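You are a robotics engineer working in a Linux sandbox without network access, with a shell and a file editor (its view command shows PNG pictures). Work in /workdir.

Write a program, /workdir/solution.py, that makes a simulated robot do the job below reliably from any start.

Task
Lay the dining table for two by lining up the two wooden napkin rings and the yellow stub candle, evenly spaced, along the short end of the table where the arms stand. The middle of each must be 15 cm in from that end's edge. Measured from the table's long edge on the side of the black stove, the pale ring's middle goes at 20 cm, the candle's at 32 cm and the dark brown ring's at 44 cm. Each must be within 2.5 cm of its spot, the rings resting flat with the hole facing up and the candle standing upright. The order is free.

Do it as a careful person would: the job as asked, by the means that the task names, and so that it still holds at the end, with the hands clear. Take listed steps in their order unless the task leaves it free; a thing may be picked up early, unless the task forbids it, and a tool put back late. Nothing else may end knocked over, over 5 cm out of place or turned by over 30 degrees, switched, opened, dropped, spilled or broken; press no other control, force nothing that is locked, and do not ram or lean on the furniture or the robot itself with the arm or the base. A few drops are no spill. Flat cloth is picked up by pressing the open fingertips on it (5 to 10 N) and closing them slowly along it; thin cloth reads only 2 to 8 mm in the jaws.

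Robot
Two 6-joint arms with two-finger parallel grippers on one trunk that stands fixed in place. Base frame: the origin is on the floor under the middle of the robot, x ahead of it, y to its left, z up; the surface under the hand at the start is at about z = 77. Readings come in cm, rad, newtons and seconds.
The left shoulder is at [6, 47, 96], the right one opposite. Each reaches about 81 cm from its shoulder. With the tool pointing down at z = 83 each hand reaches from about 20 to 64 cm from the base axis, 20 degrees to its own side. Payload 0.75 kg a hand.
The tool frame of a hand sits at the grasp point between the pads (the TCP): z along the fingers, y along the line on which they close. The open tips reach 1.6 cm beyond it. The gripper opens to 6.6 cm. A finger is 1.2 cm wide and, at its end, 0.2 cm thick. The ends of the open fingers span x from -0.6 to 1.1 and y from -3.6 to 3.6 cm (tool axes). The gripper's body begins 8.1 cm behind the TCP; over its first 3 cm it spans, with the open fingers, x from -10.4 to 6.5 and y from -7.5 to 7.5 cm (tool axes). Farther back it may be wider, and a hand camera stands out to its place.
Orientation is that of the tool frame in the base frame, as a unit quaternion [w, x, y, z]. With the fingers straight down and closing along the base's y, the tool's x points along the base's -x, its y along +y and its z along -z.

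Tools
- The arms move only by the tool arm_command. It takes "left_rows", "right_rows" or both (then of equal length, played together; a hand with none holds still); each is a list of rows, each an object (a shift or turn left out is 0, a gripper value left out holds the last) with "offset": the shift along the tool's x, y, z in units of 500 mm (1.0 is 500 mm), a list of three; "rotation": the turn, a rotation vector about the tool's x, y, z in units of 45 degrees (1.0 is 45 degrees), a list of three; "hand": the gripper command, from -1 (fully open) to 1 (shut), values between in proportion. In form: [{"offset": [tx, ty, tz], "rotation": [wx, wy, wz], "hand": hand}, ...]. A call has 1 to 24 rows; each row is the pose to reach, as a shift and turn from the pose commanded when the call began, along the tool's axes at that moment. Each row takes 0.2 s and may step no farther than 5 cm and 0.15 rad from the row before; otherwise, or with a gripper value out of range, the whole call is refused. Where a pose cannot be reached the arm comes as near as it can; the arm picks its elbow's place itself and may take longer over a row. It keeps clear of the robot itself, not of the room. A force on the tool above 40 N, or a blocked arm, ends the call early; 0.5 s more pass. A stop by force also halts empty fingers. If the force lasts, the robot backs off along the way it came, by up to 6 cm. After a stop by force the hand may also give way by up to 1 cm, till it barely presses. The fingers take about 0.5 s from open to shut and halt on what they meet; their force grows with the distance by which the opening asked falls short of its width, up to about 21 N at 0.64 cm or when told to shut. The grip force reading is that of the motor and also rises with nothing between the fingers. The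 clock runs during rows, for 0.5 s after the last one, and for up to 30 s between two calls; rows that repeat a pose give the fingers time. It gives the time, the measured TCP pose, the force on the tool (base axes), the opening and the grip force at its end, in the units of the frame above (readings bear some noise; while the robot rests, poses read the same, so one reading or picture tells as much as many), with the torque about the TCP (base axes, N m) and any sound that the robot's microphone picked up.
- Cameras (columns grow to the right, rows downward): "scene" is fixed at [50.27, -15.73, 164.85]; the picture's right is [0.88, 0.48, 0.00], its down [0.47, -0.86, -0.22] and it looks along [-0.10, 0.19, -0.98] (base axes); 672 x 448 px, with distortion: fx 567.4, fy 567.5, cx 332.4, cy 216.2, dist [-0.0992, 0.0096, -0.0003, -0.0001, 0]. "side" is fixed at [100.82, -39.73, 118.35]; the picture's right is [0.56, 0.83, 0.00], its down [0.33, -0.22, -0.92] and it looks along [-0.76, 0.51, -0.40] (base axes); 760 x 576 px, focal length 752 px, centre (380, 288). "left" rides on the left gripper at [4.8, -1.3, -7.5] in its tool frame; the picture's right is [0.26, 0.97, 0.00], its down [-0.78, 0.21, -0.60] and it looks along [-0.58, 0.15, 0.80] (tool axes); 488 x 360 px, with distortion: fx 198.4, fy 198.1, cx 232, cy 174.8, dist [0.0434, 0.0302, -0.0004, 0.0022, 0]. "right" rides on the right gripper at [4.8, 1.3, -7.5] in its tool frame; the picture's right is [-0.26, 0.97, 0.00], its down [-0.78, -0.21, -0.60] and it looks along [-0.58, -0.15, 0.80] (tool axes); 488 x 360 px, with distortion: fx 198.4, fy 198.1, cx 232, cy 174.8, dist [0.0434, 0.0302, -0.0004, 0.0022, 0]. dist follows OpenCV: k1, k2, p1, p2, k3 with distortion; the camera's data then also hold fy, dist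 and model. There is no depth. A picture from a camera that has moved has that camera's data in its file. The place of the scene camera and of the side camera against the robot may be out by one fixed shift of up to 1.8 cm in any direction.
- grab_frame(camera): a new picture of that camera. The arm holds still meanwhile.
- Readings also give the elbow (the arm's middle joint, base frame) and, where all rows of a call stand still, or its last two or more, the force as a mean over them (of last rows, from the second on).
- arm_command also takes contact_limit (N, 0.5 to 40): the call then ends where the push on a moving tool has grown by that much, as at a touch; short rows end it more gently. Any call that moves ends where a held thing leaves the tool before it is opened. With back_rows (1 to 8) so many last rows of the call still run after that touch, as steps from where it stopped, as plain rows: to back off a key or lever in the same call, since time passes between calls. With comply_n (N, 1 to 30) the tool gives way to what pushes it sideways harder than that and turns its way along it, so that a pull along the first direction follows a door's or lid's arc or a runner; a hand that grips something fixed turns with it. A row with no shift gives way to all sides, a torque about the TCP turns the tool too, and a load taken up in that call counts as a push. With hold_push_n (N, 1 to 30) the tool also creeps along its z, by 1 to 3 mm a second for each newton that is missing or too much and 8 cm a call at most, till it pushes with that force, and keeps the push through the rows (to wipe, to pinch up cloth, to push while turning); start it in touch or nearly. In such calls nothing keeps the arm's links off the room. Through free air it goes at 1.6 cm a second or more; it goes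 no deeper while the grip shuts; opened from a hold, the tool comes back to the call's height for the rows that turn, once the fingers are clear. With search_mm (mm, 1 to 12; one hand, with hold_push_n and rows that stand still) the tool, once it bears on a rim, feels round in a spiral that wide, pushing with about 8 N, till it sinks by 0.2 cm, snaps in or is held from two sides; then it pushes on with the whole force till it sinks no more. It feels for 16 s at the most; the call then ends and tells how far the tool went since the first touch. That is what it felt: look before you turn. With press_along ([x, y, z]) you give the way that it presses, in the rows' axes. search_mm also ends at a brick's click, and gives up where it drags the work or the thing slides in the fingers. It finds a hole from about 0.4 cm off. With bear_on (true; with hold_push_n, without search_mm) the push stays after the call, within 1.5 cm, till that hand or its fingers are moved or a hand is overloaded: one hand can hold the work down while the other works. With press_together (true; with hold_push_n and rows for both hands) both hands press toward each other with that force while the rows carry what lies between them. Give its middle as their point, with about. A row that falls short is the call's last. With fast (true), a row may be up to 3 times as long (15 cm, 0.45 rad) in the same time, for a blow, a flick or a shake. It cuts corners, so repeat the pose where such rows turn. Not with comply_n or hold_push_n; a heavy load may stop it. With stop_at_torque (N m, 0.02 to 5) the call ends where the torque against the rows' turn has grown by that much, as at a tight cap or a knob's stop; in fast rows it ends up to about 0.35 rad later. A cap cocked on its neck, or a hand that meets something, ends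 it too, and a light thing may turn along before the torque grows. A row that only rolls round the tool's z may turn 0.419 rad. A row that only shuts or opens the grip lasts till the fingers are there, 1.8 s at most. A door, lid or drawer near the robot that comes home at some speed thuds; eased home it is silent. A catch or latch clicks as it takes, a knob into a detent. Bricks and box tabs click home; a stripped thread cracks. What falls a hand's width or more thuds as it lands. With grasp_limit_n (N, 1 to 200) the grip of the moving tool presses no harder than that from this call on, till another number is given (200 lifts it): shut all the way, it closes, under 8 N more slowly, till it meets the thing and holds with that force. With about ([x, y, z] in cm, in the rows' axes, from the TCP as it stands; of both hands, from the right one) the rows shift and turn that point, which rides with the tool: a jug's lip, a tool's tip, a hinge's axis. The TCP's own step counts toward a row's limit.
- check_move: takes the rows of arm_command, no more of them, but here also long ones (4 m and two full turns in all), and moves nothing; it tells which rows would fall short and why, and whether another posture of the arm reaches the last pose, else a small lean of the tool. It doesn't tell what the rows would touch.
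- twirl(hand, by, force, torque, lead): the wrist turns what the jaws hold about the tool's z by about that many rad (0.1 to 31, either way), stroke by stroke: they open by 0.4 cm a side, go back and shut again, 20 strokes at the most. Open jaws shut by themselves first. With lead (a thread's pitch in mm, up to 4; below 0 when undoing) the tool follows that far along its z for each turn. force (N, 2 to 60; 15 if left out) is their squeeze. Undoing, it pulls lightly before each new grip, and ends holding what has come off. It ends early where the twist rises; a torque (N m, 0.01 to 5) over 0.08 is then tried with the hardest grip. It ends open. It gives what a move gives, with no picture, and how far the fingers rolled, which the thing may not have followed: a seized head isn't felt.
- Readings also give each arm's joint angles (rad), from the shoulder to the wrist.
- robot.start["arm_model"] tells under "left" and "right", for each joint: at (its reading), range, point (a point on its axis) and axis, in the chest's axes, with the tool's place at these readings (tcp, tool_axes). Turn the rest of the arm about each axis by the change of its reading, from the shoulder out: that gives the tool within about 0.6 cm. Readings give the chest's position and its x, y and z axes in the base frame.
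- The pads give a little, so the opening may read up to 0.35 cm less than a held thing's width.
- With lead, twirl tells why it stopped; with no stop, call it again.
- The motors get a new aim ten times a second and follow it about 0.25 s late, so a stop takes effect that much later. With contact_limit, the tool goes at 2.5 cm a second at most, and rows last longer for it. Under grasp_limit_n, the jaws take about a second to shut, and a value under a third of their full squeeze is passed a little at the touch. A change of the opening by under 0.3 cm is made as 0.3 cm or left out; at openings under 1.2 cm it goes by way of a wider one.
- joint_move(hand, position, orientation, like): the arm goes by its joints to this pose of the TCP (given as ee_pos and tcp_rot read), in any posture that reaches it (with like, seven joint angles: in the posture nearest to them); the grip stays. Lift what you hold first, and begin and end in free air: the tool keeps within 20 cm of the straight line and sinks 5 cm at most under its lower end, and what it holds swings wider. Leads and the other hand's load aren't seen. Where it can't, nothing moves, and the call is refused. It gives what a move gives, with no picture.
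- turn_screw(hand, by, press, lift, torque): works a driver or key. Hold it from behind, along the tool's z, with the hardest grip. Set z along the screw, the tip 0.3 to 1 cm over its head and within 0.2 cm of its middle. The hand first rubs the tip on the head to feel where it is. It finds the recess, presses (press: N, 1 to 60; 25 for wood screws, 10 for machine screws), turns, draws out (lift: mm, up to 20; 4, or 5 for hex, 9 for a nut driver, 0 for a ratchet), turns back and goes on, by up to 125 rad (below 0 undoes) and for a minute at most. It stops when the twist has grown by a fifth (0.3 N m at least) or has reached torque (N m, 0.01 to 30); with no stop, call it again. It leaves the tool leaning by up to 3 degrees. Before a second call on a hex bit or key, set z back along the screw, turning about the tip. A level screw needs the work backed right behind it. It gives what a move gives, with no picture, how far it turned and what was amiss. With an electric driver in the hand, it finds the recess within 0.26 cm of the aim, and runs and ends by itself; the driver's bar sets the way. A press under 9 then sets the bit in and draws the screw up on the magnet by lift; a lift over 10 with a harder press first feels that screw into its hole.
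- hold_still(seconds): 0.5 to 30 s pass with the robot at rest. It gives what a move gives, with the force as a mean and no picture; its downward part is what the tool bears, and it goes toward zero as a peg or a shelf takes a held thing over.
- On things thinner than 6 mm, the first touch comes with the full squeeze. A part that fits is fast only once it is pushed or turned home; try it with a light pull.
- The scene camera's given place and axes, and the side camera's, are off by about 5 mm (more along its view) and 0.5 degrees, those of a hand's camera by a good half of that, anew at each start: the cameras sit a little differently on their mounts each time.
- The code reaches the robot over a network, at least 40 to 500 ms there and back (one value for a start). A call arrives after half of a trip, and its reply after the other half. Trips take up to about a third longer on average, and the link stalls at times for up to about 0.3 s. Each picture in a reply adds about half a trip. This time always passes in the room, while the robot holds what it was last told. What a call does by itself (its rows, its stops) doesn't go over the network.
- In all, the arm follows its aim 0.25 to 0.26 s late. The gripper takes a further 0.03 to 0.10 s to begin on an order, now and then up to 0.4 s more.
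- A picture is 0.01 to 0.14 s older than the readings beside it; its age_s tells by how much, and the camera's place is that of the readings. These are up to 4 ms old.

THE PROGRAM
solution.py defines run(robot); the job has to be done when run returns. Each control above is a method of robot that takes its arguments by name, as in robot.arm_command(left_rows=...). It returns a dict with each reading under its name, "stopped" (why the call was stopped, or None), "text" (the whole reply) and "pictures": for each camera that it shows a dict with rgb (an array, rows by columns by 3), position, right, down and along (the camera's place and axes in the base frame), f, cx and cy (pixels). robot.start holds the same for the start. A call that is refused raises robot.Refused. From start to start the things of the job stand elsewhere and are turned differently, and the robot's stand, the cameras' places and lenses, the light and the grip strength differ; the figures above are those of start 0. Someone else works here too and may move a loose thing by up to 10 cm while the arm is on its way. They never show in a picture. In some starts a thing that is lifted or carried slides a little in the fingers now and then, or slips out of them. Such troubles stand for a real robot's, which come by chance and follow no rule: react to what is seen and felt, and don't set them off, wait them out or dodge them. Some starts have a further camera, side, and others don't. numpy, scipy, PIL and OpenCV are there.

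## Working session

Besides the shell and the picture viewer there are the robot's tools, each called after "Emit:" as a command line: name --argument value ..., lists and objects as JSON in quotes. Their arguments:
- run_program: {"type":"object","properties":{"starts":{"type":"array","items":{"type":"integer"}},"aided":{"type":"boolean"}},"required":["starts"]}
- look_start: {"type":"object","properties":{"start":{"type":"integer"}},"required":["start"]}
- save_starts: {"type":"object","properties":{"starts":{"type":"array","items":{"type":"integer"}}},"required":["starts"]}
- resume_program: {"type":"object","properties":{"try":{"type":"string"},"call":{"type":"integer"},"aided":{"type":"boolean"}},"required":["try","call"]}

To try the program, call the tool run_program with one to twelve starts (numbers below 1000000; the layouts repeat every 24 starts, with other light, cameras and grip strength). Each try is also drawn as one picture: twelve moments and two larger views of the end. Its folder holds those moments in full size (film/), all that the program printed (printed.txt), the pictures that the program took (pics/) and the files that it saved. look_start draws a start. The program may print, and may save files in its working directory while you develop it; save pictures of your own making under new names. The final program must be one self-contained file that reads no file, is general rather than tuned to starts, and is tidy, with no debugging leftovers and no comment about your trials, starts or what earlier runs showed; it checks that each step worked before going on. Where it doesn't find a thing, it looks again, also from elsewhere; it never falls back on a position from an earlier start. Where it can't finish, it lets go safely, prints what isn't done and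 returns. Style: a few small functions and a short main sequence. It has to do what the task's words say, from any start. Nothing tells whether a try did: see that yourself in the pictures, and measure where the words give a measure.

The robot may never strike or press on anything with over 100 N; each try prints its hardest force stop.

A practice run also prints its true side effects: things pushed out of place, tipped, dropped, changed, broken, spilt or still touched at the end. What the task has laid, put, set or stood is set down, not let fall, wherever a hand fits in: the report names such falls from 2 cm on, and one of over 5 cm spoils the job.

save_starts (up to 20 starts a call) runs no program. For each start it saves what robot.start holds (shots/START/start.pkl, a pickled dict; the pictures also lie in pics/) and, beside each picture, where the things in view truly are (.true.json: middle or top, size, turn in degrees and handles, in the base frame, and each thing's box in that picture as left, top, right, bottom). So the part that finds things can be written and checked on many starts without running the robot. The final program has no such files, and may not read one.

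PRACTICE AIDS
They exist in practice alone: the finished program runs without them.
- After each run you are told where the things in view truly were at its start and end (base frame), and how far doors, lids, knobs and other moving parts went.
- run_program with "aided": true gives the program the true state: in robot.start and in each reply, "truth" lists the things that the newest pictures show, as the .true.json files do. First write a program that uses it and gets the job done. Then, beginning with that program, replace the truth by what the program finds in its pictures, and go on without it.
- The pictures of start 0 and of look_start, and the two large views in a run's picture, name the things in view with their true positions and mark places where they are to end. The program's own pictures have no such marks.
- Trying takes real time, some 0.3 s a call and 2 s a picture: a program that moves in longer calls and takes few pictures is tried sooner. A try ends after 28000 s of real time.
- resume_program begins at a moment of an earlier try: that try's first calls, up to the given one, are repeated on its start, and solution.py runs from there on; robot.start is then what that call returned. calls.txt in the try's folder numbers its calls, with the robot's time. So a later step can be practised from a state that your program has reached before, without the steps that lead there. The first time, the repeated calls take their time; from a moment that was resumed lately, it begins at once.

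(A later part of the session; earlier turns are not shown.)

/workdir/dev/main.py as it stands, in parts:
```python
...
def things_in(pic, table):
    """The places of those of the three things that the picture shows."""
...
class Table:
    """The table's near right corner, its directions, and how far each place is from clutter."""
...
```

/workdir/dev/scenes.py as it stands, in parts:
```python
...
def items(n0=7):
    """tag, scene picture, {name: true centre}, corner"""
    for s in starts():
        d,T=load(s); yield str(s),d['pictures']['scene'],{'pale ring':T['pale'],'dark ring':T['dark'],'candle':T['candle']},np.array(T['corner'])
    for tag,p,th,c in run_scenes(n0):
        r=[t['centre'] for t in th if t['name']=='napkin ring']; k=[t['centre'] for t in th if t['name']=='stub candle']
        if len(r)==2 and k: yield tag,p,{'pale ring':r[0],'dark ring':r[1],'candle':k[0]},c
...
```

View /workdir/runs/019_start1104/film.png

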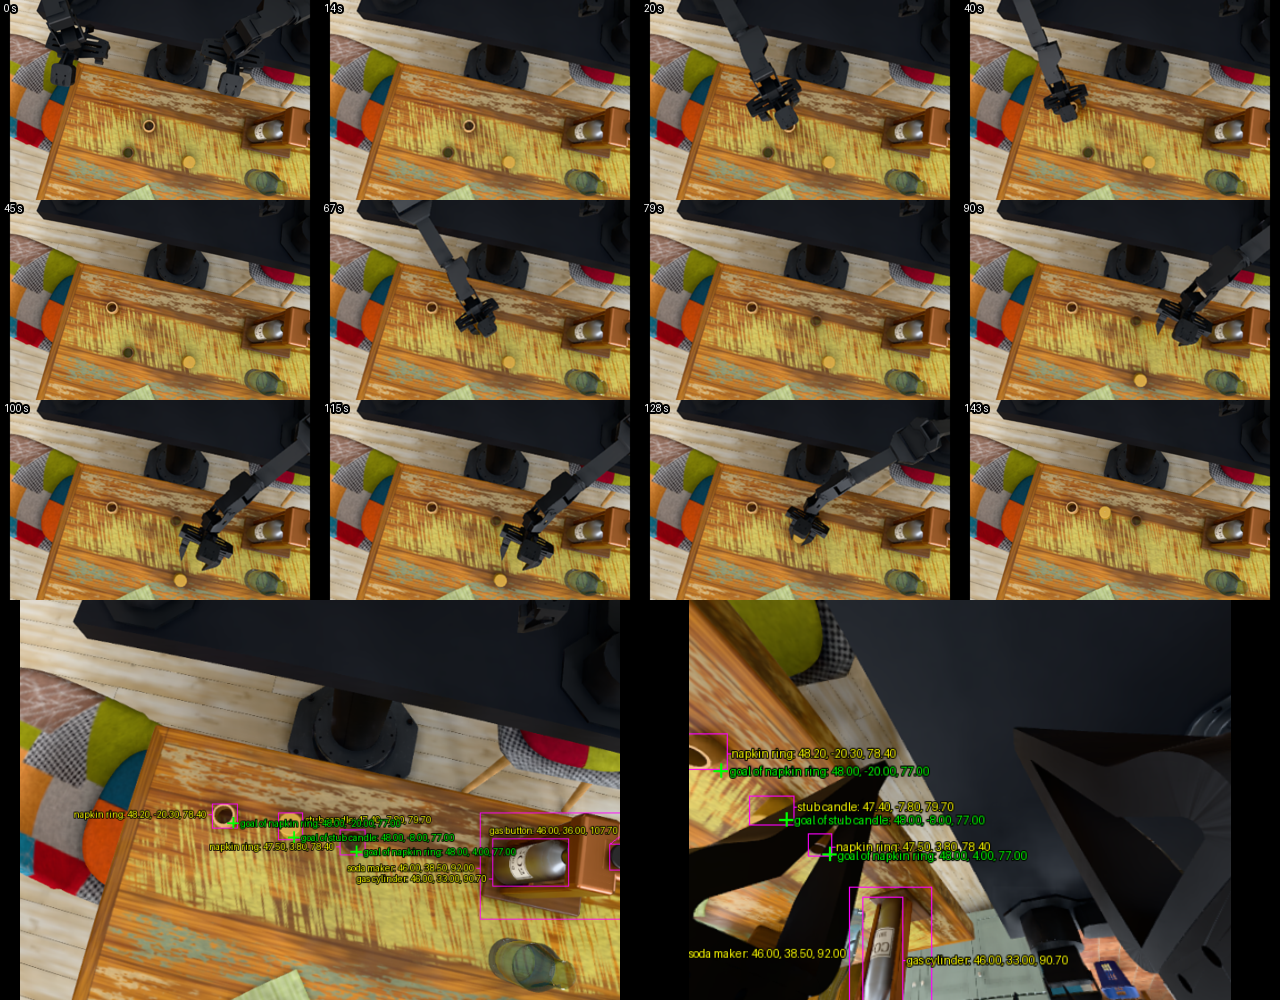

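Emit:
run_program --starts '[1116,1117,1118,1119,1120,1121,1122,1123,1124,1125,1126,1127]'

```text
start 1116: the program ran to its end; ended at 110 s after 74 calls; force stops 0; side effects: none; picture: runs/020_start1116/film.png
truly, at the start (base frame, cm): napkin ring middle [41.1, -3.6, 78.4], turned -149.0 degrees; dining table top [100.0, 18.0, 77.0], turned 90.0 degrees; stub candle middle [46.8, 5.7, 79.7], turned 81.0 degrees; napkin ring middle [56.2, -7.4, 78.4], turned 149.0 degrees; gas cylinder middle [41.0, 33.0, 90.7], turned 0.0 degrees; soda maker middle [41.0, 38.5, 92.0], turned -180.0 degrees; gas button middle [41.0, 36.0, 107.7], slid to -0.0 (shut 0.0, open 0.4); soda maker seal middle [41.0, 43.3, 102.1], slid to 0.0 (shut 0.0, open 2.2); soda flask middle [57.0, 36.0, 87.0], turned 90.0 degrees
truly, at the end (base frame, cm): napkin ring middle [43.7, -19.3, 78.4], turned -172.0 degrees; stub candle middle [43.3, -7.8, 79.7], turned 71.0 degrees; napkin ring middle [43.3, 4.4, 78.4], turned 164.0 degrees; gas button middle [41.0, 36.0, 107.7], slid to -0.0 (shut 0.0, open 0.4); soda maker middle [41.0, 38.5, 92.0], turned -180.0 degrees; gas cylinder middle [41.0, 33.0, 90.7], turned 0.0 degrees; soda maker seal middle [41.0, 43.3, 102.1], slid to 0.0 (shut 0.0, open 2.2)
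truly, parts that move: gas button slides from 0 (shut) to 4 (open) mm: -0 at the start, -0 to -0 on the way, -0 at the end; soda maker seal slides from 0 (shut) to 22 (open) mm: 0 at the start, 0 to 0 on the way, 0 at the end

start 1117: the program ran to its end; ended at 141 s after 84 calls; force stops 0; side effects: none; picture: runs/020_start1117/film.png
truly, at the start (base frame, cm): napkin ring middle [43.6, 7.4, 78.4], turned 85.0 degrees; dining table top [100.0, 23.0, 77.0], turned 90.0 degrees; stub candle middle [59.5, 14.0, 79.7], turned 164.0 degrees; napkin ring middle [55.1, 3.7, 78.4], turned 136.0 degrees; gas cylinder middle [41.0, 38.0, 90.7], turned 0.0 degrees; gas button middle [41.0, 41.0, 107.7], slid to -0.0 (shut 0.0, open 0.4); soda maker middle [41.0, 43.5, 92.0], turned -180.0 degrees; soda flask middle [57.0, 41.0, 87.0], turned 90.0 degrees
truly, at the end (base frame, cm): napkin ring middle [43.0, -14.6, 78.4], turned 22.0 degrees; stub candle middle [42.4, -2.8, 79.7], turned 124.0 degrees; napkin ring middle [43.2, 8.4, 78.4], turned 109.0 degrees; gas button middle [41.0, 41.0, 107.7], slid to -0.0 (shut 0.0, open 0.4); gas cylinder middle [41.0, 38.0, 90.7], turned 0.0 degrees; soda maker middle [41.0, 43.5, 92.0], turned -180.0 degrees
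truly, parts that move: gas button slides from 0 (shut) to 4 (open) mm: -0 at the start, -0 to -0 on the way, -0 at the end; soda maker seal slides from 0 (shut) to 22 (open) mm: 0 at the start, 0 to 0 on the way, 0 at the end
the dark ring is no longer where it was seen

start 1118: the program ran to its end; ended at 149 s after 86 calls; force stops 0; side effects: none; picture: runs/020_start1118/film.png
truly, at the start (base frame, cm): napkin ring middle [46.2, 6.7, 78.4], turned -50.0 degrees; dining table top [100.0, 23.0, 77.0], turned 90.0 degrees; stub candle middle [55.1, 10.8, 79.7], turned -179.0 degrees; napkin ring middle [53.9, -3.6, 78.4], turned 134.0 degrees; gas cylinder middle [41.0, 38.0, 90.7], turned 0.0 degrees; gas button middle [41.0, 41.0, 107.7], slid to -0.0 (shut 0.0, open 0.4); soda maker middle [41.0, 43.5, 92.0], turned -180.0 degrees; soda maker seal middle [41.0, 48.3, 102.1], slid to 0.0 (shut 0.0, open 2.2); soda flask middle [57.0, 41.0, 87.0], turned 90.0 degrees
truly, at the end (base frame, cm): napkin ring middle [43.0, -14.7, 78.4], turned -98.0 degrees; stub candle middle [42.7, -3.1, 79.7], turned 174.0 degrees; napkin ring middle [43.4, 9.0, 78.4], turned 147.0 degrees; gas button middle [41.0, 41.0, 107.7], slid to -0.0 (shut 0.0, open 0.4); gas cylinder middle [41.0, 38.0, 90.7], turned 0.0 degrees; soda maker middle [41.0, 43.5, 92.0], turned -180.0 degrees; soda maker seal middle [41.0, 48.3, 102.1], slid to 0.0 (shut 0.0, open 2.2)
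truly, parts that move: gas button slides from 0 (shut) to 4 (open) mm: -0 at the start, -0 to -0 on the way, -0 at the end; soda maker seal slides from 0 (shut) to 22 (open) mm: 0 at the start, 0 to 0 on the way, 0 at the end
the candle is no longer where it was seen

start 1119: the program ran to its end; ended at 131 s after 72 calls; force stops 0; side effects: none; picture: runs/020_start1119/film.png
truly, at the start (base frame, cm): napkin ring middle [49.5, 1.1, 78.4], turned 9.0 degrees; dining table top [105.0, 18.0, 77.0], turned 90.0 degrees; stub candle middle [67.2, 6.3, 79.7], turned 126.0 degrees; napkin ring middle [60.2, -13.1, 78.4], turned 74.0 degrees; gas cylinder middle [46.0, 33.0, 90.7], turned 0.0 degrees; gas button middle [46.0, 36.0, 107.7], slid to -0.0 (shut 0.0, open 0.4); soda maker middle [46.0, 38.5, 92.0], turned -180.0 degrees; soda maker seal middle [46.0, 43.3, 102.1], slid to 0.0 (shut 0.0, open 2.2); soda flask middle [62.0, 36.0, 87.0], turned 90.0 degrees
truly, at the end (base frame, cm): napkin ring middle [48.3, -19.8, 78.4], turned 30.0 degrees; stub candle middle [47.8, -7.9, 79.7], turned 125.0 degrees; napkin ring middle [47.8, 3.9, 78.4], turned 80.0 degrees; gas button middle [46.0, 36.0, 107.7], slid to -0.0 (shut 0.0, open 0.4); soda maker middle [46.0, 38.5, 92.0], turned -180.0 degrees; gas cylinder middle [46.0, 33.0, 90.7], turned 0.0 degrees; soda maker seal middle [46.0, 43.3, 102.1], slid to 0.0 (shut 0.0, open 2.2)
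truly, parts that move: gas button slides from 0 (shut) to 4 (open) mm: -0 at the start, -0 to -0 on the way, -0 at the end; soda maker seal slides from 0 (shut) to 22 (open) mm: 0 at the start, 0 to 0 on the way, 0 at the end

start 1120: the program ran to its end; ended at 159 s after 110 calls; force stops 0; side effects: none; picture: runs/020_start1120/film.png
truly, at the start (base frame, cm): napkin ring middle [44.8, -1.5, 78.4], turned -24.0 degrees; dining table top [100.0, 18.0, 77.0], turned 90.0 degrees; stub candle middle [43.2, 7.3, 79.7], turned 68.0 degrees; napkin ring middle [55.2, -13.0, 78.4], turned 68.0 degrees; gas button middle [41.0, 36.0, 107.7], slid to -0.0 (shut 0.0, open 0.4); gas cylinder middle [41.0, 33.0, 90.7], turned 0.0 degrees; soda maker middle [41.0, 38.5, 92.0], turned -180.0 degrees
truly, at the end (base frame, cm): napkin ring middle [42.8, -19.6, 78.4], turned -48.0 degrees; dining table top [100.0, 18.0, 77.0], turned 90.0 degrees; stub candle middle [43.0, -7.5, 79.7], turned -2.0 degrees; napkin ring middle [42.9, 4.0, 78.4], turned 86.0 degrees; gas button middle [41.0, 36.0, 107.7], slid to -0.0 (shut 0.0, open 0.4); soda maker middle [41.0, 38.5, 92.0], turned -180.0 degrees; gas cylinder middle [41.0, 33.0, 90.7], turned 0.0 degrees; soda maker seal middle [41.0, 43.3, 102.1], slid to 0.0 (shut 0.0, open 2.2)
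truly, parts that move: gas button slides from 0 (shut) to 4 (open) mm: -0 at the start, -0 to -0 on the way, -0 at the end; soda maker seal slides from 0 (shut) to 22 (open) mm: 0 at the start, 0 to 0 on the way, 0 at the end
the candle is no longer where it was seen

start 1121: the program ran to its end; ended at 157 s after 103 calls; force stops 0; side effects: none; picture: runs/020_start1121/film.png
truly, at the start (base frame, cm): napkin ring middle [51.0, -7.3, 78.4], turned 32.0 degrees; dining table top [100.0, 13.0, 77.0], turned 90.0 degrees; stub candle middle [63.2, 3.9, 79.7], turned -29.0 degrees; napkin ring middle [61.0, -12.9, 78.4], turned -153.0 degrees; gas button middle [41.0, 31.0, 107.7], slid to -0.0 (shut 0.0, open 0.4); gas cylinder middle [41.0, 28.0, 90.7], turned 0.0 degrees; soda maker middle [41.0, 33.5, 92.0], turned -180.0 degrees; soda maker seal middle [41.0, 38.3, 102.1], slid to 0.0 (shut 0.0, open 2.2); soda flask middle [57.0, 31.0, 87.0], turned 90.0 degrees
truly, at the end (base frame, cm): napkin ring middle [43.0, -24.2, 78.4], turned 58.0 degrees; dining table top [100.0, 13.0, 77.0], turned 90.0 degrees; stub candle middle [43.3, -12.8, 79.7], turned -50.0 degrees; napkin ring middle [43.6, -0.3, 78.4], turned -134.0 degrees; gas button middle [41.0, 31.0, 107.7], slid to -0.0 (shut 0.0, open 0.4); soda maker middle [41.0, 33.5, 92.0], turned -180.0 degrees; gas cylinder middle [41.0, 28.0, 90.7], turned 0.0 degrees; soda maker seal middle [41.0, 38.3, 102.1], slid to 0.0 (shut 0.0, open 2.2)
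truly, parts that move: gas button slides from 0 (shut) to 4 (open) mm: -0 at the start, -0 to -0 on the way, -0 at the end; soda maker seal slides from 0 (shut) to 22 (open) mm: 0 at the start, 0 to 0 on the way, 0 at the end; churn lid turns from 0 (shut) to 100 (open) degrees: -0 at the start, -0 to -0 on the way, -0 at the end
the pale ring is no longer where it was seen

start 1122: the program ran to its end; ended at 129 s after 83 calls; force stops 0; side effects: none; picture: runs/020_start1122/film.png
truly, at the start (base frame, cm): napkin ring middle [45.3, -8.6, 78.4], turned -173.0 degrees; dining table top [100.0, 18.0, 77.0], turned 90.0 degrees; stub candle middle [54.6, -1.2, 79.7], turned -130.0 degrees; napkin ring middle [61.1, -13.8, 78.4], turned 5.0 degrees; gas cylinder middle [41.0, 33.0, 90.7], turned 0.0 degrees; gas button middle [41.0, 36.0, 107.7], slid to -0.0 (shut 0.0, open 0.4); soda maker middle [41.0, 38.5, 92.0], turned -180.0 degrees; soda flask middle [57.0, 36.0, 87.0], turned 90.0 degrees
truly, at the end (base frame, cm): napkin ring middle [43.6, -19.3, 78.4], turned -145.0 degrees; dining table top [100.0, 18.0, 77.0], turned 90.0 degrees; stub candle middle [43.4, -7.7, 79.7], turned -167.0 degrees; napkin ring middle [43.2, 4.8, 78.4], turned 27.0 degrees; gas button middle [41.0, 36.0, 107.7], slid to -0.0 (shut 0.0, open 0.4); soda maker middle [41.0, 38.5, 92.0], turned -180.0 degrees; gas cylinder middle [41.0, 33.0, 90.7], turned 0.0 degrees
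truly, parts that move: gas button slides from 0 (shut) to 4 (open) mm: -0 at the start, -0 to -0 on the way, -0 at the end; soda maker seal slides from 0 (shut) to 22 (open) mm: 0 at the start, 0 to 0 on the way, 0 at the end
the pale ring is no longer where it was seen

start 1123: the program ran to its end; ended at 132 s after 83 calls; force stops 0; side effects: none; picture: runs/020_start1123/film.png
truly, at the start (base frame, cm): napkin ring middle [51.7, 4.1, 78.4], turned -32.0 degrees; dining table top [100.0, 23.0, 77.0], turned 90.0 degrees; stub candle middle [61.7, 12.0, 79.7], turned 84.0 degrees; napkin ring middle [57.5, -8.4, 78.4], turned -43.0 degrees; gas button middle [41.0, 41.0, 107.7], slid to -0.0 (shut 0.0, open 0.4); gas cylinder middle [41.0, 38.0, 90.7], turned 0.0 degrees; soda maker middle [41.0, 43.5, 92.0], turned -180.0 degrees; soda maker seal middle [41.0, 48.3, 102.1], slid to 0.0 (shut 0.0, open 2.2)
truly, at the end (base frame, cm): napkin ring middle [43.3, -14.5, 78.4], turned -49.0 degrees; stub candle middle [43.1, -2.4, 79.7], turned 32.0 degrees; napkin ring middle [43.1, 9.5, 78.4], turned -36.0 degrees; gas button middle [41.0, 41.0, 107.7], slid to -0.0 (shut 0.0, open 0.4); gas cylinder middle [41.0, 38.0, 90.7], turned 0.0 degrees; soda maker middle [41.0, 43.5, 92.0], turned -180.0 degrees; soda maker seal middle [41.0, 48.3, 102.1], slid to 0.0 (shut 0.0, open 2.2)
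truly, parts that move: gas button slides from 0 (shut) to 4 (open) mm: -0 at the start, -0 to -0 on the way, -0 at the end; soda maker seal slides from 0 (shut) to 22 (open) mm: 0 at the start, 0 to 0 on the way, 0 at the end
the pale ring is no longer where it was seen

start 1124: the program ran to its end; ended at 192 s after 97 calls; force stops 0; side effects: none; picture: runs/020_start1124/film.png
truly, at the start (base frame, cm): napkin ring middle [47.5, -5.0, 78.4], turned 134.0 degrees; dining table top [100.0, 23.0, 77.0], turned 90.0 degrees; stub candle middle [45.4, 16.0, 79.7], turned 52.0 degrees; napkin ring middle [57.5, -8.8, 78.4], turned -98.0 degrees; gas cylinder middle [41.0, 38.0, 90.7], turned 0.0 degrees; gas button middle [41.0, 41.0, 107.7], slid to -0.0 (shut 0.0, open 0.4); soda maker middle [41.0, 43.5, 92.0], turned -180.0 degrees; soda maker seal middle [41.0, 48.3, 102.1], slid to 0.0 (shut 0.0, open 2.2); soda flask middle [57.0, 41.0, 87.0], turned 90.0 degrees
truly, at the end (base frame, cm): napkin ring middle [43.6, -14.3, 78.4], turned 130.0 degrees; stub candle middle [43.4, -3.0, 79.7], turned 56.0 degrees; napkin ring middle [43.5, 9.7, 78.4], turned -105.0 degrees; gas button middle [41.0, 41.0, 107.7], slid to -0.0 (shut 0.0, open 0.4); gas cylinder middle [41.0, 38.0, 90.7], turned 0.0 degrees; soda maker middle [41.0, 43.5, 92.0], turned -180.0 degrees; soda maker seal middle [41.0, 48.3, 102.1], slid to 0.0 (shut 0.0, open 2.2)
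truly, parts that move: gas button slides from 0 (shut) to 4 (open) mm: -0 at the start, -0 to -0 on the way, -0 at the end; soda maker seal slides from 0 (shut) to 22 (open) mm: 0 at the start, 0 to 0 on the way, 0 at the end

start 1125: the program ran to its end; ended at 122 s after 73 calls; force stops 0; side effects: none; picture: runs/020_start1125/film.png
truly, at the start (base frame, cm): napkin ring middle [43.3, -2.4, 78.4], turned -95.0 degrees; dining table top [100.0, 23.0, 77.0], turned 90.0 degrees; stub candle middle [60.6, 5.6, 79.7], turned -17.0 degrees; napkin ring middle [61.5, -6.5, 78.4], turned -36.0 degrees; gas button middle [41.0, 41.0, 107.7], slid to -0.0 (shut 0.0, open 0.4); gas cylinder middle [41.0, 38.0, 90.7], turned 0.0 degrees; soda maker middle [41.0, 43.5, 92.0], turned -180.0 degrees; soda maker seal middle [41.0, 48.3, 102.1], slid to 0.0 (shut 0.0, open 2.2); soda flask middle [57.0, 41.0, 87.0], turned 90.0 degrees
truly, at the end (base frame, cm): napkin ring middle [42.8, -14.6, 78.4], turned -106.0 degrees; dining table top [100.0, 23.0, 77.0], turned 90.0 degrees; stub candle middle [42.7, -3.0, 79.7], turned -4.0 degrees; napkin ring middle [43.0, 8.9, 78.4], turned -25.0 degrees; gas button middle [41.0, 41.0, 107.7], slid to -0.0 (shut 0.0, open 0.4); gas cylinder middle [41.0, 38.0, 90.7], turned 0.0 degrees; soda maker middle [41.0, 43.5, 92.0], turned -180.0 degrees; soda maker seal middle [41.0, 48.3, 102.1], slid to 0.0 (shut 0.0, open 2.2)
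truly, parts that move: gas button slides from 0 (shut) to 4 (open) mm: -0 at the start, -0 to -0 on the way, -0 at the end; soda maker seal slides from 0 (shut) to 22 (open) mm: 0 at the start, 0 to 0 on the way, 0 at the end

start 1126: the program ran to its end; ended at 141 s after 71 calls; force stops 0; side effects: none; picture: runs/020_start1126/film.png
truly, at the start (base frame, cm): napkin ring middle [48.4, -8.1, 78.4], turned -156.0 degrees; dining table top [105.0, 18.0, 77.0], turned 90.0 degrees; stub candle middle [57.0, -2.0, 79.7], turned -100.0 degrees; napkin ring middle [60.1, -11.2, 78.4], turned 167.0 degrees; gas cylinder middle [46.0, 33.0, 90.7], turned 0.0 degrees; soda maker middle [46.0, 38.5, 92.0], turned -180.0 degrees; soda maker seal middle [46.0, 43.3, 102.1], slid to 0.0 (shut 0.0, open 2.2)
truly, at the end (base frame, cm): napkin ring middle [49.0, -19.1, 78.4], turned -175.0 degrees; dining table top [105.0, 18.0, 77.0], turned 90.0 degrees; stub candle middle [48.1, -7.7, 79.7], turned -128.0 degrees; napkin ring middle [48.4, 4.6, 78.4], turned 164.0 degrees; soda maker middle [46.0, 38.5, 92.0], turned -180.0 degrees; gas cylinder middle [46.0, 33.0, 90.7], turned 0.0 degrees; soda maker seal middle [46.0, 43.3, 102.1], slid to 0.0 (shut 0.0, open 2.2)
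truly, parts that move: soda maker seal slides from 0 (shut) to 22 (open) mm: 0 at the start, 0 to 0 on the way, 0 at the end; gas button slides from 0 (shut) to 4 (open) mm: -0 at the start, -0 to -0 on the way, -0 at the end

start 1127: the program ran to its end; ended at 175 s after 88 calls; force stops 0; side effects: none; picture: runs/020_start1127/film.png
truly, at the start (base frame, cm): napkin ring middle [46.1, 1.5, 78.4], turned 121.0 degrees; dining table top [100.0, 23.0, 77.0], turned 90.0 degrees; stub candle middle [55.5, 18.0, 79.7], turned -43.0 degrees; napkin ring middle [52.1, -6.7, 78.4], turned -156.0 degrees; gas button middle [41.0, 41.0, 107.7], slid to -0.0 (shut 0.0, open 0.4); gas cylinder middle [41.0, 38.0, 90.7], turned 0.0 degrees; soda maker middle [41.0, 43.5, 92.0], turned -180.0 degrees; soda flask middle [57.0, 41.0, 87.0], turned 90.0 degrees
truly, at the end (base frame, cm): napkin ring middle [42.5, -14.2, 78.4], turned 76.0 degrees; stub candle middle [42.6, -2.6, 79.7], turned -102.0 degrees; napkin ring middle [42.2, 9.0, 78.4], turned -157.0 degrees; gas button middle [41.0, 41.0, 107.7], slid to -0.0 (shut 0.0, open 0.4); gas cylinder middle [41.0, 38.0, 90.7], turned 0.0 degrees; soda maker middle [41.0, 43.5, 92.0], turned -180.0 degrees
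truly, parts that move: gas button slides from 0 (shut) to 4 (open) mm: -0 at the start, -0 to -0 on the way, -0 at the end; soda maker seal slides from 0 (shut) to 22 (open) mm: 0 at the start, 0 to 0 on the way, 0 at the end
the pale ring is no longer where it was seen
```

```bash
cd /workdir/runs; head -c 1500 020_start1120/calls.txt; echo; ls 020_start1120 020_start1120/pics | head -60; for d in 019_* 020_*; do echo $d scene=$(ls $d/pics | grep -c 'scene.png') printed=$(grep -c . $d/printed.txt); done; cmp 020_start1120/solution.py ../solution.py && echo same
```

```text
1 4.2 s arm_command
2 8.2 s arm_command
3 8.3 s grab_frame
4 11.3 s arm_command
5 11.4 s grab_frame
6 14.8 s arm_command
7 14.9 s grab_frame
8 18.6 s arm_command
9 18.6 s grab_frame
10 20.8 s arm_command
11 20.9 s grab_frame
12 22.6 s arm_command
13 22.7 s grab_frame
14 24.3 s arm_command
15 24.3 s grab_frame
16 26.4 s arm_command
17 27.2 s arm_command
18 28.9 s arm_command
19 30.4 s arm_command
20 35.8 s arm_command
21 37.2 s arm_command
22 37.3 s grab_frame
23 38.6 s arm_command
24 39.6 s arm_command
25 40.4 s arm_command
26 41.1 s arm_command
27 42.3 s arm_command
28 44.7 s arm_command
29 47.4 s arm_command
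30 47.5 s grab_frame
31 50.7 s arm_command
32 50.8 s grab_frame
33 52.7 s arm_command
34 52.8 s grab_frame
35 54.5 s arm_command
36 54.6 s grab_frame
37 56.1 s arm_command
38 56.2 s grab_frame
39 58.9 s arm_command
40 61.7 s arm_command
41 61.8 s grab_frame
42 65.2 s arm_command
43 65.2 s grab_frame
44 67.2 s arm_command
45 67.3 s grab_frame
46 68.9 s arm_command
47 69.0 s grab_frame
48 70.5 s arm_command
49 70.5 s grab_frame
50 72.3 s arm_command
51 73.1 s arm_command
52 74.8 s arm_command
53 76.4 s arm_command
54 81.8 s arm_command
55 83.9 s arm_command
56 84.0 s grab_frame
57 85.2 s arm_command
58 86.2 s arm_command
59 86.9 s arm_command
60 87.7 s arm_command
61 88.9 s arm_command
62 91.1 s arm_command
63 94.1 s arm_command
64 94.1 s grab_frame
65 98.3 s arm_command
66 98.4 s grab_frame
67 100.7 s arm_command
68 100.8 s grab_frame
69 102.5 s arm_command
70 102.5 s gr
020_start1120:
calls.txt
film
film.png
pics
printed.txt
solution.py

020_start1120/pics:
000_left.json
000_left.png
000_right.json
000_right.png
000_scene.json
000_scene.png
000_side.json
000_side.png
004_scene.json
004_scene.png
006_right.json
006_right.png
009_scene.json
009_scene.png
011_right.json
011_right.png
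014_right.json
014_right.png
016_right.json
016_right.png
018_right.json
018_right.png
027_right.json
027_right.png
037_scene.json
037_scene.png
039_right.json
039_right.png
042_right.json
042_right.png
044_right.json
044_right.png
046_right.json
046_right.png
050_scene.json
050_scene.png
052_right.json
052_right.png
055_right.json
055_right.png
057_right.json
057_right.png
059_right.json
059_right.png
068_right.json
068_right.png
078_scene.json
078_scene.png
080_left.json
080_left.png
083_left.json
019_start1104 scene=8 printed=2
019_start1105 scene=7 printed=0
019_start1106 scene=6 printed=0
019_start1107 scene=7 printed=1
019_start1108 scene=6 printed=0
019_start1109 scene=6 printed=0
019_start1110 scene=7 printed=1
019_start1111 scene=6 printed=0
019_start1112 scene=7 printed=1
019_start1113 scene=7 printed=1
019_start1114 scene=7 printed=0
019_start1115 scene=6 printed=0
020_start1116 scene=6 printed=0
020_start1117 scene=7 printed=1
020_start1118 scene=7 printed=1
020_start1119 scene=6 printed=0
020_start1120 scene=8 printed=1
020_start1121 scene=8 printed=1
020_start1122 scene=7 printed=1
020_start1123 scene=7 printed=1
020_start1124 scene=7 printed=0
020_start1125 scene=6 printed=0
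020_start1126 scene=6 printed=0
020_start1127 scene=7 printed=1
same
```

View /workdir/runs/020_start1120/film.png

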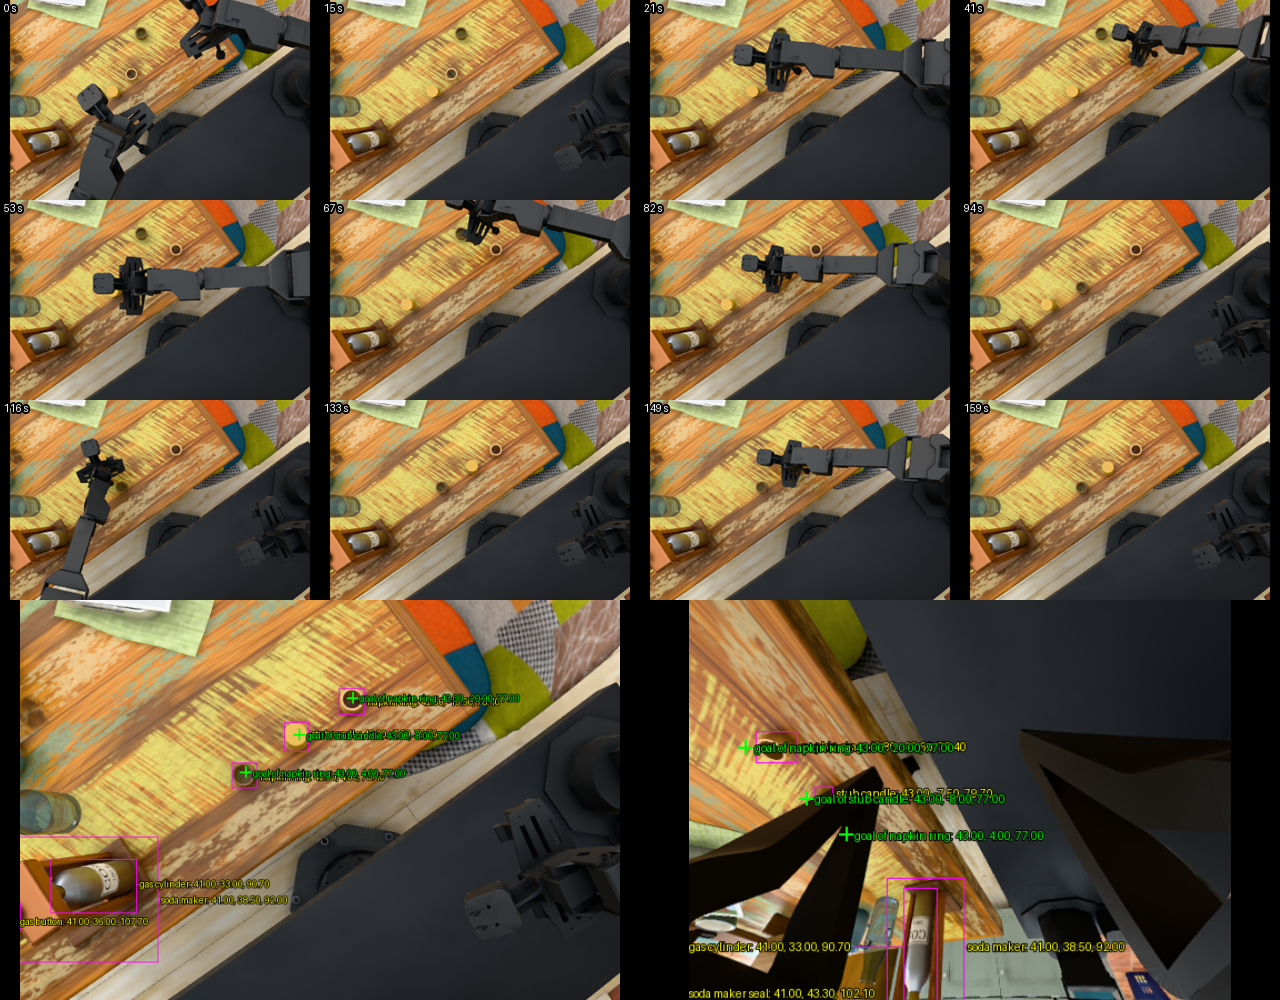

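```bash
cd /workdir/dev; cat > t32.py <<'E'
import glob,json,numpy as np
from PIL import Image
import main
def load(f):
    j=json.load(open(f[:-4]+'.json')); p={k:(np.array(v,float) if isinstance(v,list) else v) for k,v in j.items()}
    p['rgb']=np.array(Image.open(f).convert('RGB')); return p
print(json.load(open('/workdir/runs/020_start1120/pics/004_scene.json')))
for d,c in (('019_start1105',(28,-35)),('019_start1114',(28,-35)),('020_start1120',(28,-40)),('020_start1121',(28,-45)),('020_start1124',(28,-35))):
    tb=main.Table(np.array(c,float),np.array([1.,0])); print(d)
    for f in sorted(glob.glob(f'/workdir/runs/{d}/pics/*scene.png'))[2:]:
        try: th=main.things_in(load(f),tb)
        except Exception as e: print(e); break
        print('  ',f[-13:-10],{k:th[k].round(1).tolist() for k in sorted(th)})
E
python3 t32.py
```

```text
{'position': [28.85, -2.21, 165.36], 'right': [-0.5769, -0.8168, 0.0], 'down': [-0.8157, 0.5761, -0.0525], 'along': [0.0429, -0.0303, -0.9986], 'f': 537.9, 'cx': 332.4, 'cy': 216.2, 'fy': 538.0, 'dist': [-0.0992, 0.0096, -0.0003, -0.0001, 0], 'model': 'radial', 'age_s': 0.093}
019_start1105
   009 {'candle': [44.0, 8.9], 'dark ring': [61.6, -9.9], 'pale ring': [54.9, -0.7]}
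   037 {'candle': [35.7, -9.3], 'dark ring': [61.6, -9.9], 'pale ring': [54.9, -0.7]}
   066 {'candle': [35.7, -9.2], 'dark ring': [61.7, -9.9], 'pale ring': [42.5, -14.8]}
   093 {'candle': [35.7, -9.2], 'dark ring': [43.1, 8.8], 'pale ring': [42.5, -14.8]}
   119 {'candle': [42.3, -3.3], 'dark ring': [43.1, 8.7], 'pale ring': [42.5, -14.8]}
019_start1114
   009 {'candle': [49.7, 24.5], 'dark ring': [57.9, -1.7], 'pale ring': [48.1, 8.3]}
   036 {'candle': [49.7, 24.4], 'dark ring': [57.9, -1.7], 'pale ring': [44.2, -11.2]}
   062 {'candle': [49.7, 24.5], 'dark ring': [57.9, -1.8], 'pale ring': [44.2, -12.1]}
   089 {'candle': [49.7, 24.5], 'dark ring': [43.5, 11.3], 'pale ring': [44.2, -12.1]}
   117 {'candle': [44.0, -0.5], 'dark ring': [43.5, 11.3], 'pale ring': [44.2, -12.1]}
020_start1120
   009 {'candle': [43.3, 7.4], 'dark ring': [55.3, -13.1], 'pale ring': [44.9, -1.5]}
   037 {'candle': [43.3, 7.3], 'dark ring': [55.3, -13.1], 'pale ring': [42.9, -19.8]}
   050 {'candle': [44.6, 17.3], 'dark ring': [55.4, -13.1], 'pale ring': [42.9, -19.8]}
   078 {'candle': [44.6, 17.3], 'dark ring': [43.0, 4.1], 'pale ring': [42.9, -19.8]}
   107 {'candle': [42.6, -9.1], 'dark ring': [43.0, 4.1], 'pale ring': [42.9, -19.8]}
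   132 {'candle': [43.0, -7.6], 'dark ring': [43.0, 4.1], 'pale ring': [42.9, -19.8]}
020_start1121
   009 {'candle': [62.9, 3.8], 'dark ring': [60.9, -13.1], 'pale ring': [50.8, -7.5]}
   022 {'candle': [62.9, 3.8], 'dark ring': [60.9, -13.0], 'pale ring': [44.0, -13.9]}
   048 {'candle': [62.9, 3.7], 'dark ring': [60.9, -13.1], 'pale ring': [44.3, -23.9]}
   073 {'candle': [62.9, 3.8], 'dark ring': [60.8, -13.1], 'pale ring': [43.0, -24.5]}
   100 {'candle': [43.4, -13.0], 'dark ring': [60.8, -13.1], 'pale ring': [42.9, -24.5]}
   124 {'candle': [43.3, -13.0], 'dark ring': [43.3, -0.5], 'pale ring': [43.0, -24.5]}
020_start1124
   009 {'candle': [46.0, 14.7], 'dark ring': [57.9, -9.9], 'pale ring': [47.9, -6.1]}
   037 {'candle': [45.9, 14.8], 'dark ring': [57.9, -9.9], 'pale ring': [44.0, -15.4]}
   066 {'candle': [45.9, 14.7], 'dark ring': [44.4, 9.3], 'pale ring': [44.0, -15.4]}
   093 {'candle': [45.9, 14.8], 'dark ring': [44.0, 8.6], 'pale ring': [44.0, -15.4]}
   121 {'candle': [43.8, -4.1], 'dark ring': [44.0, 8.6], 'pale ring': [44.0, -15.4]}
```

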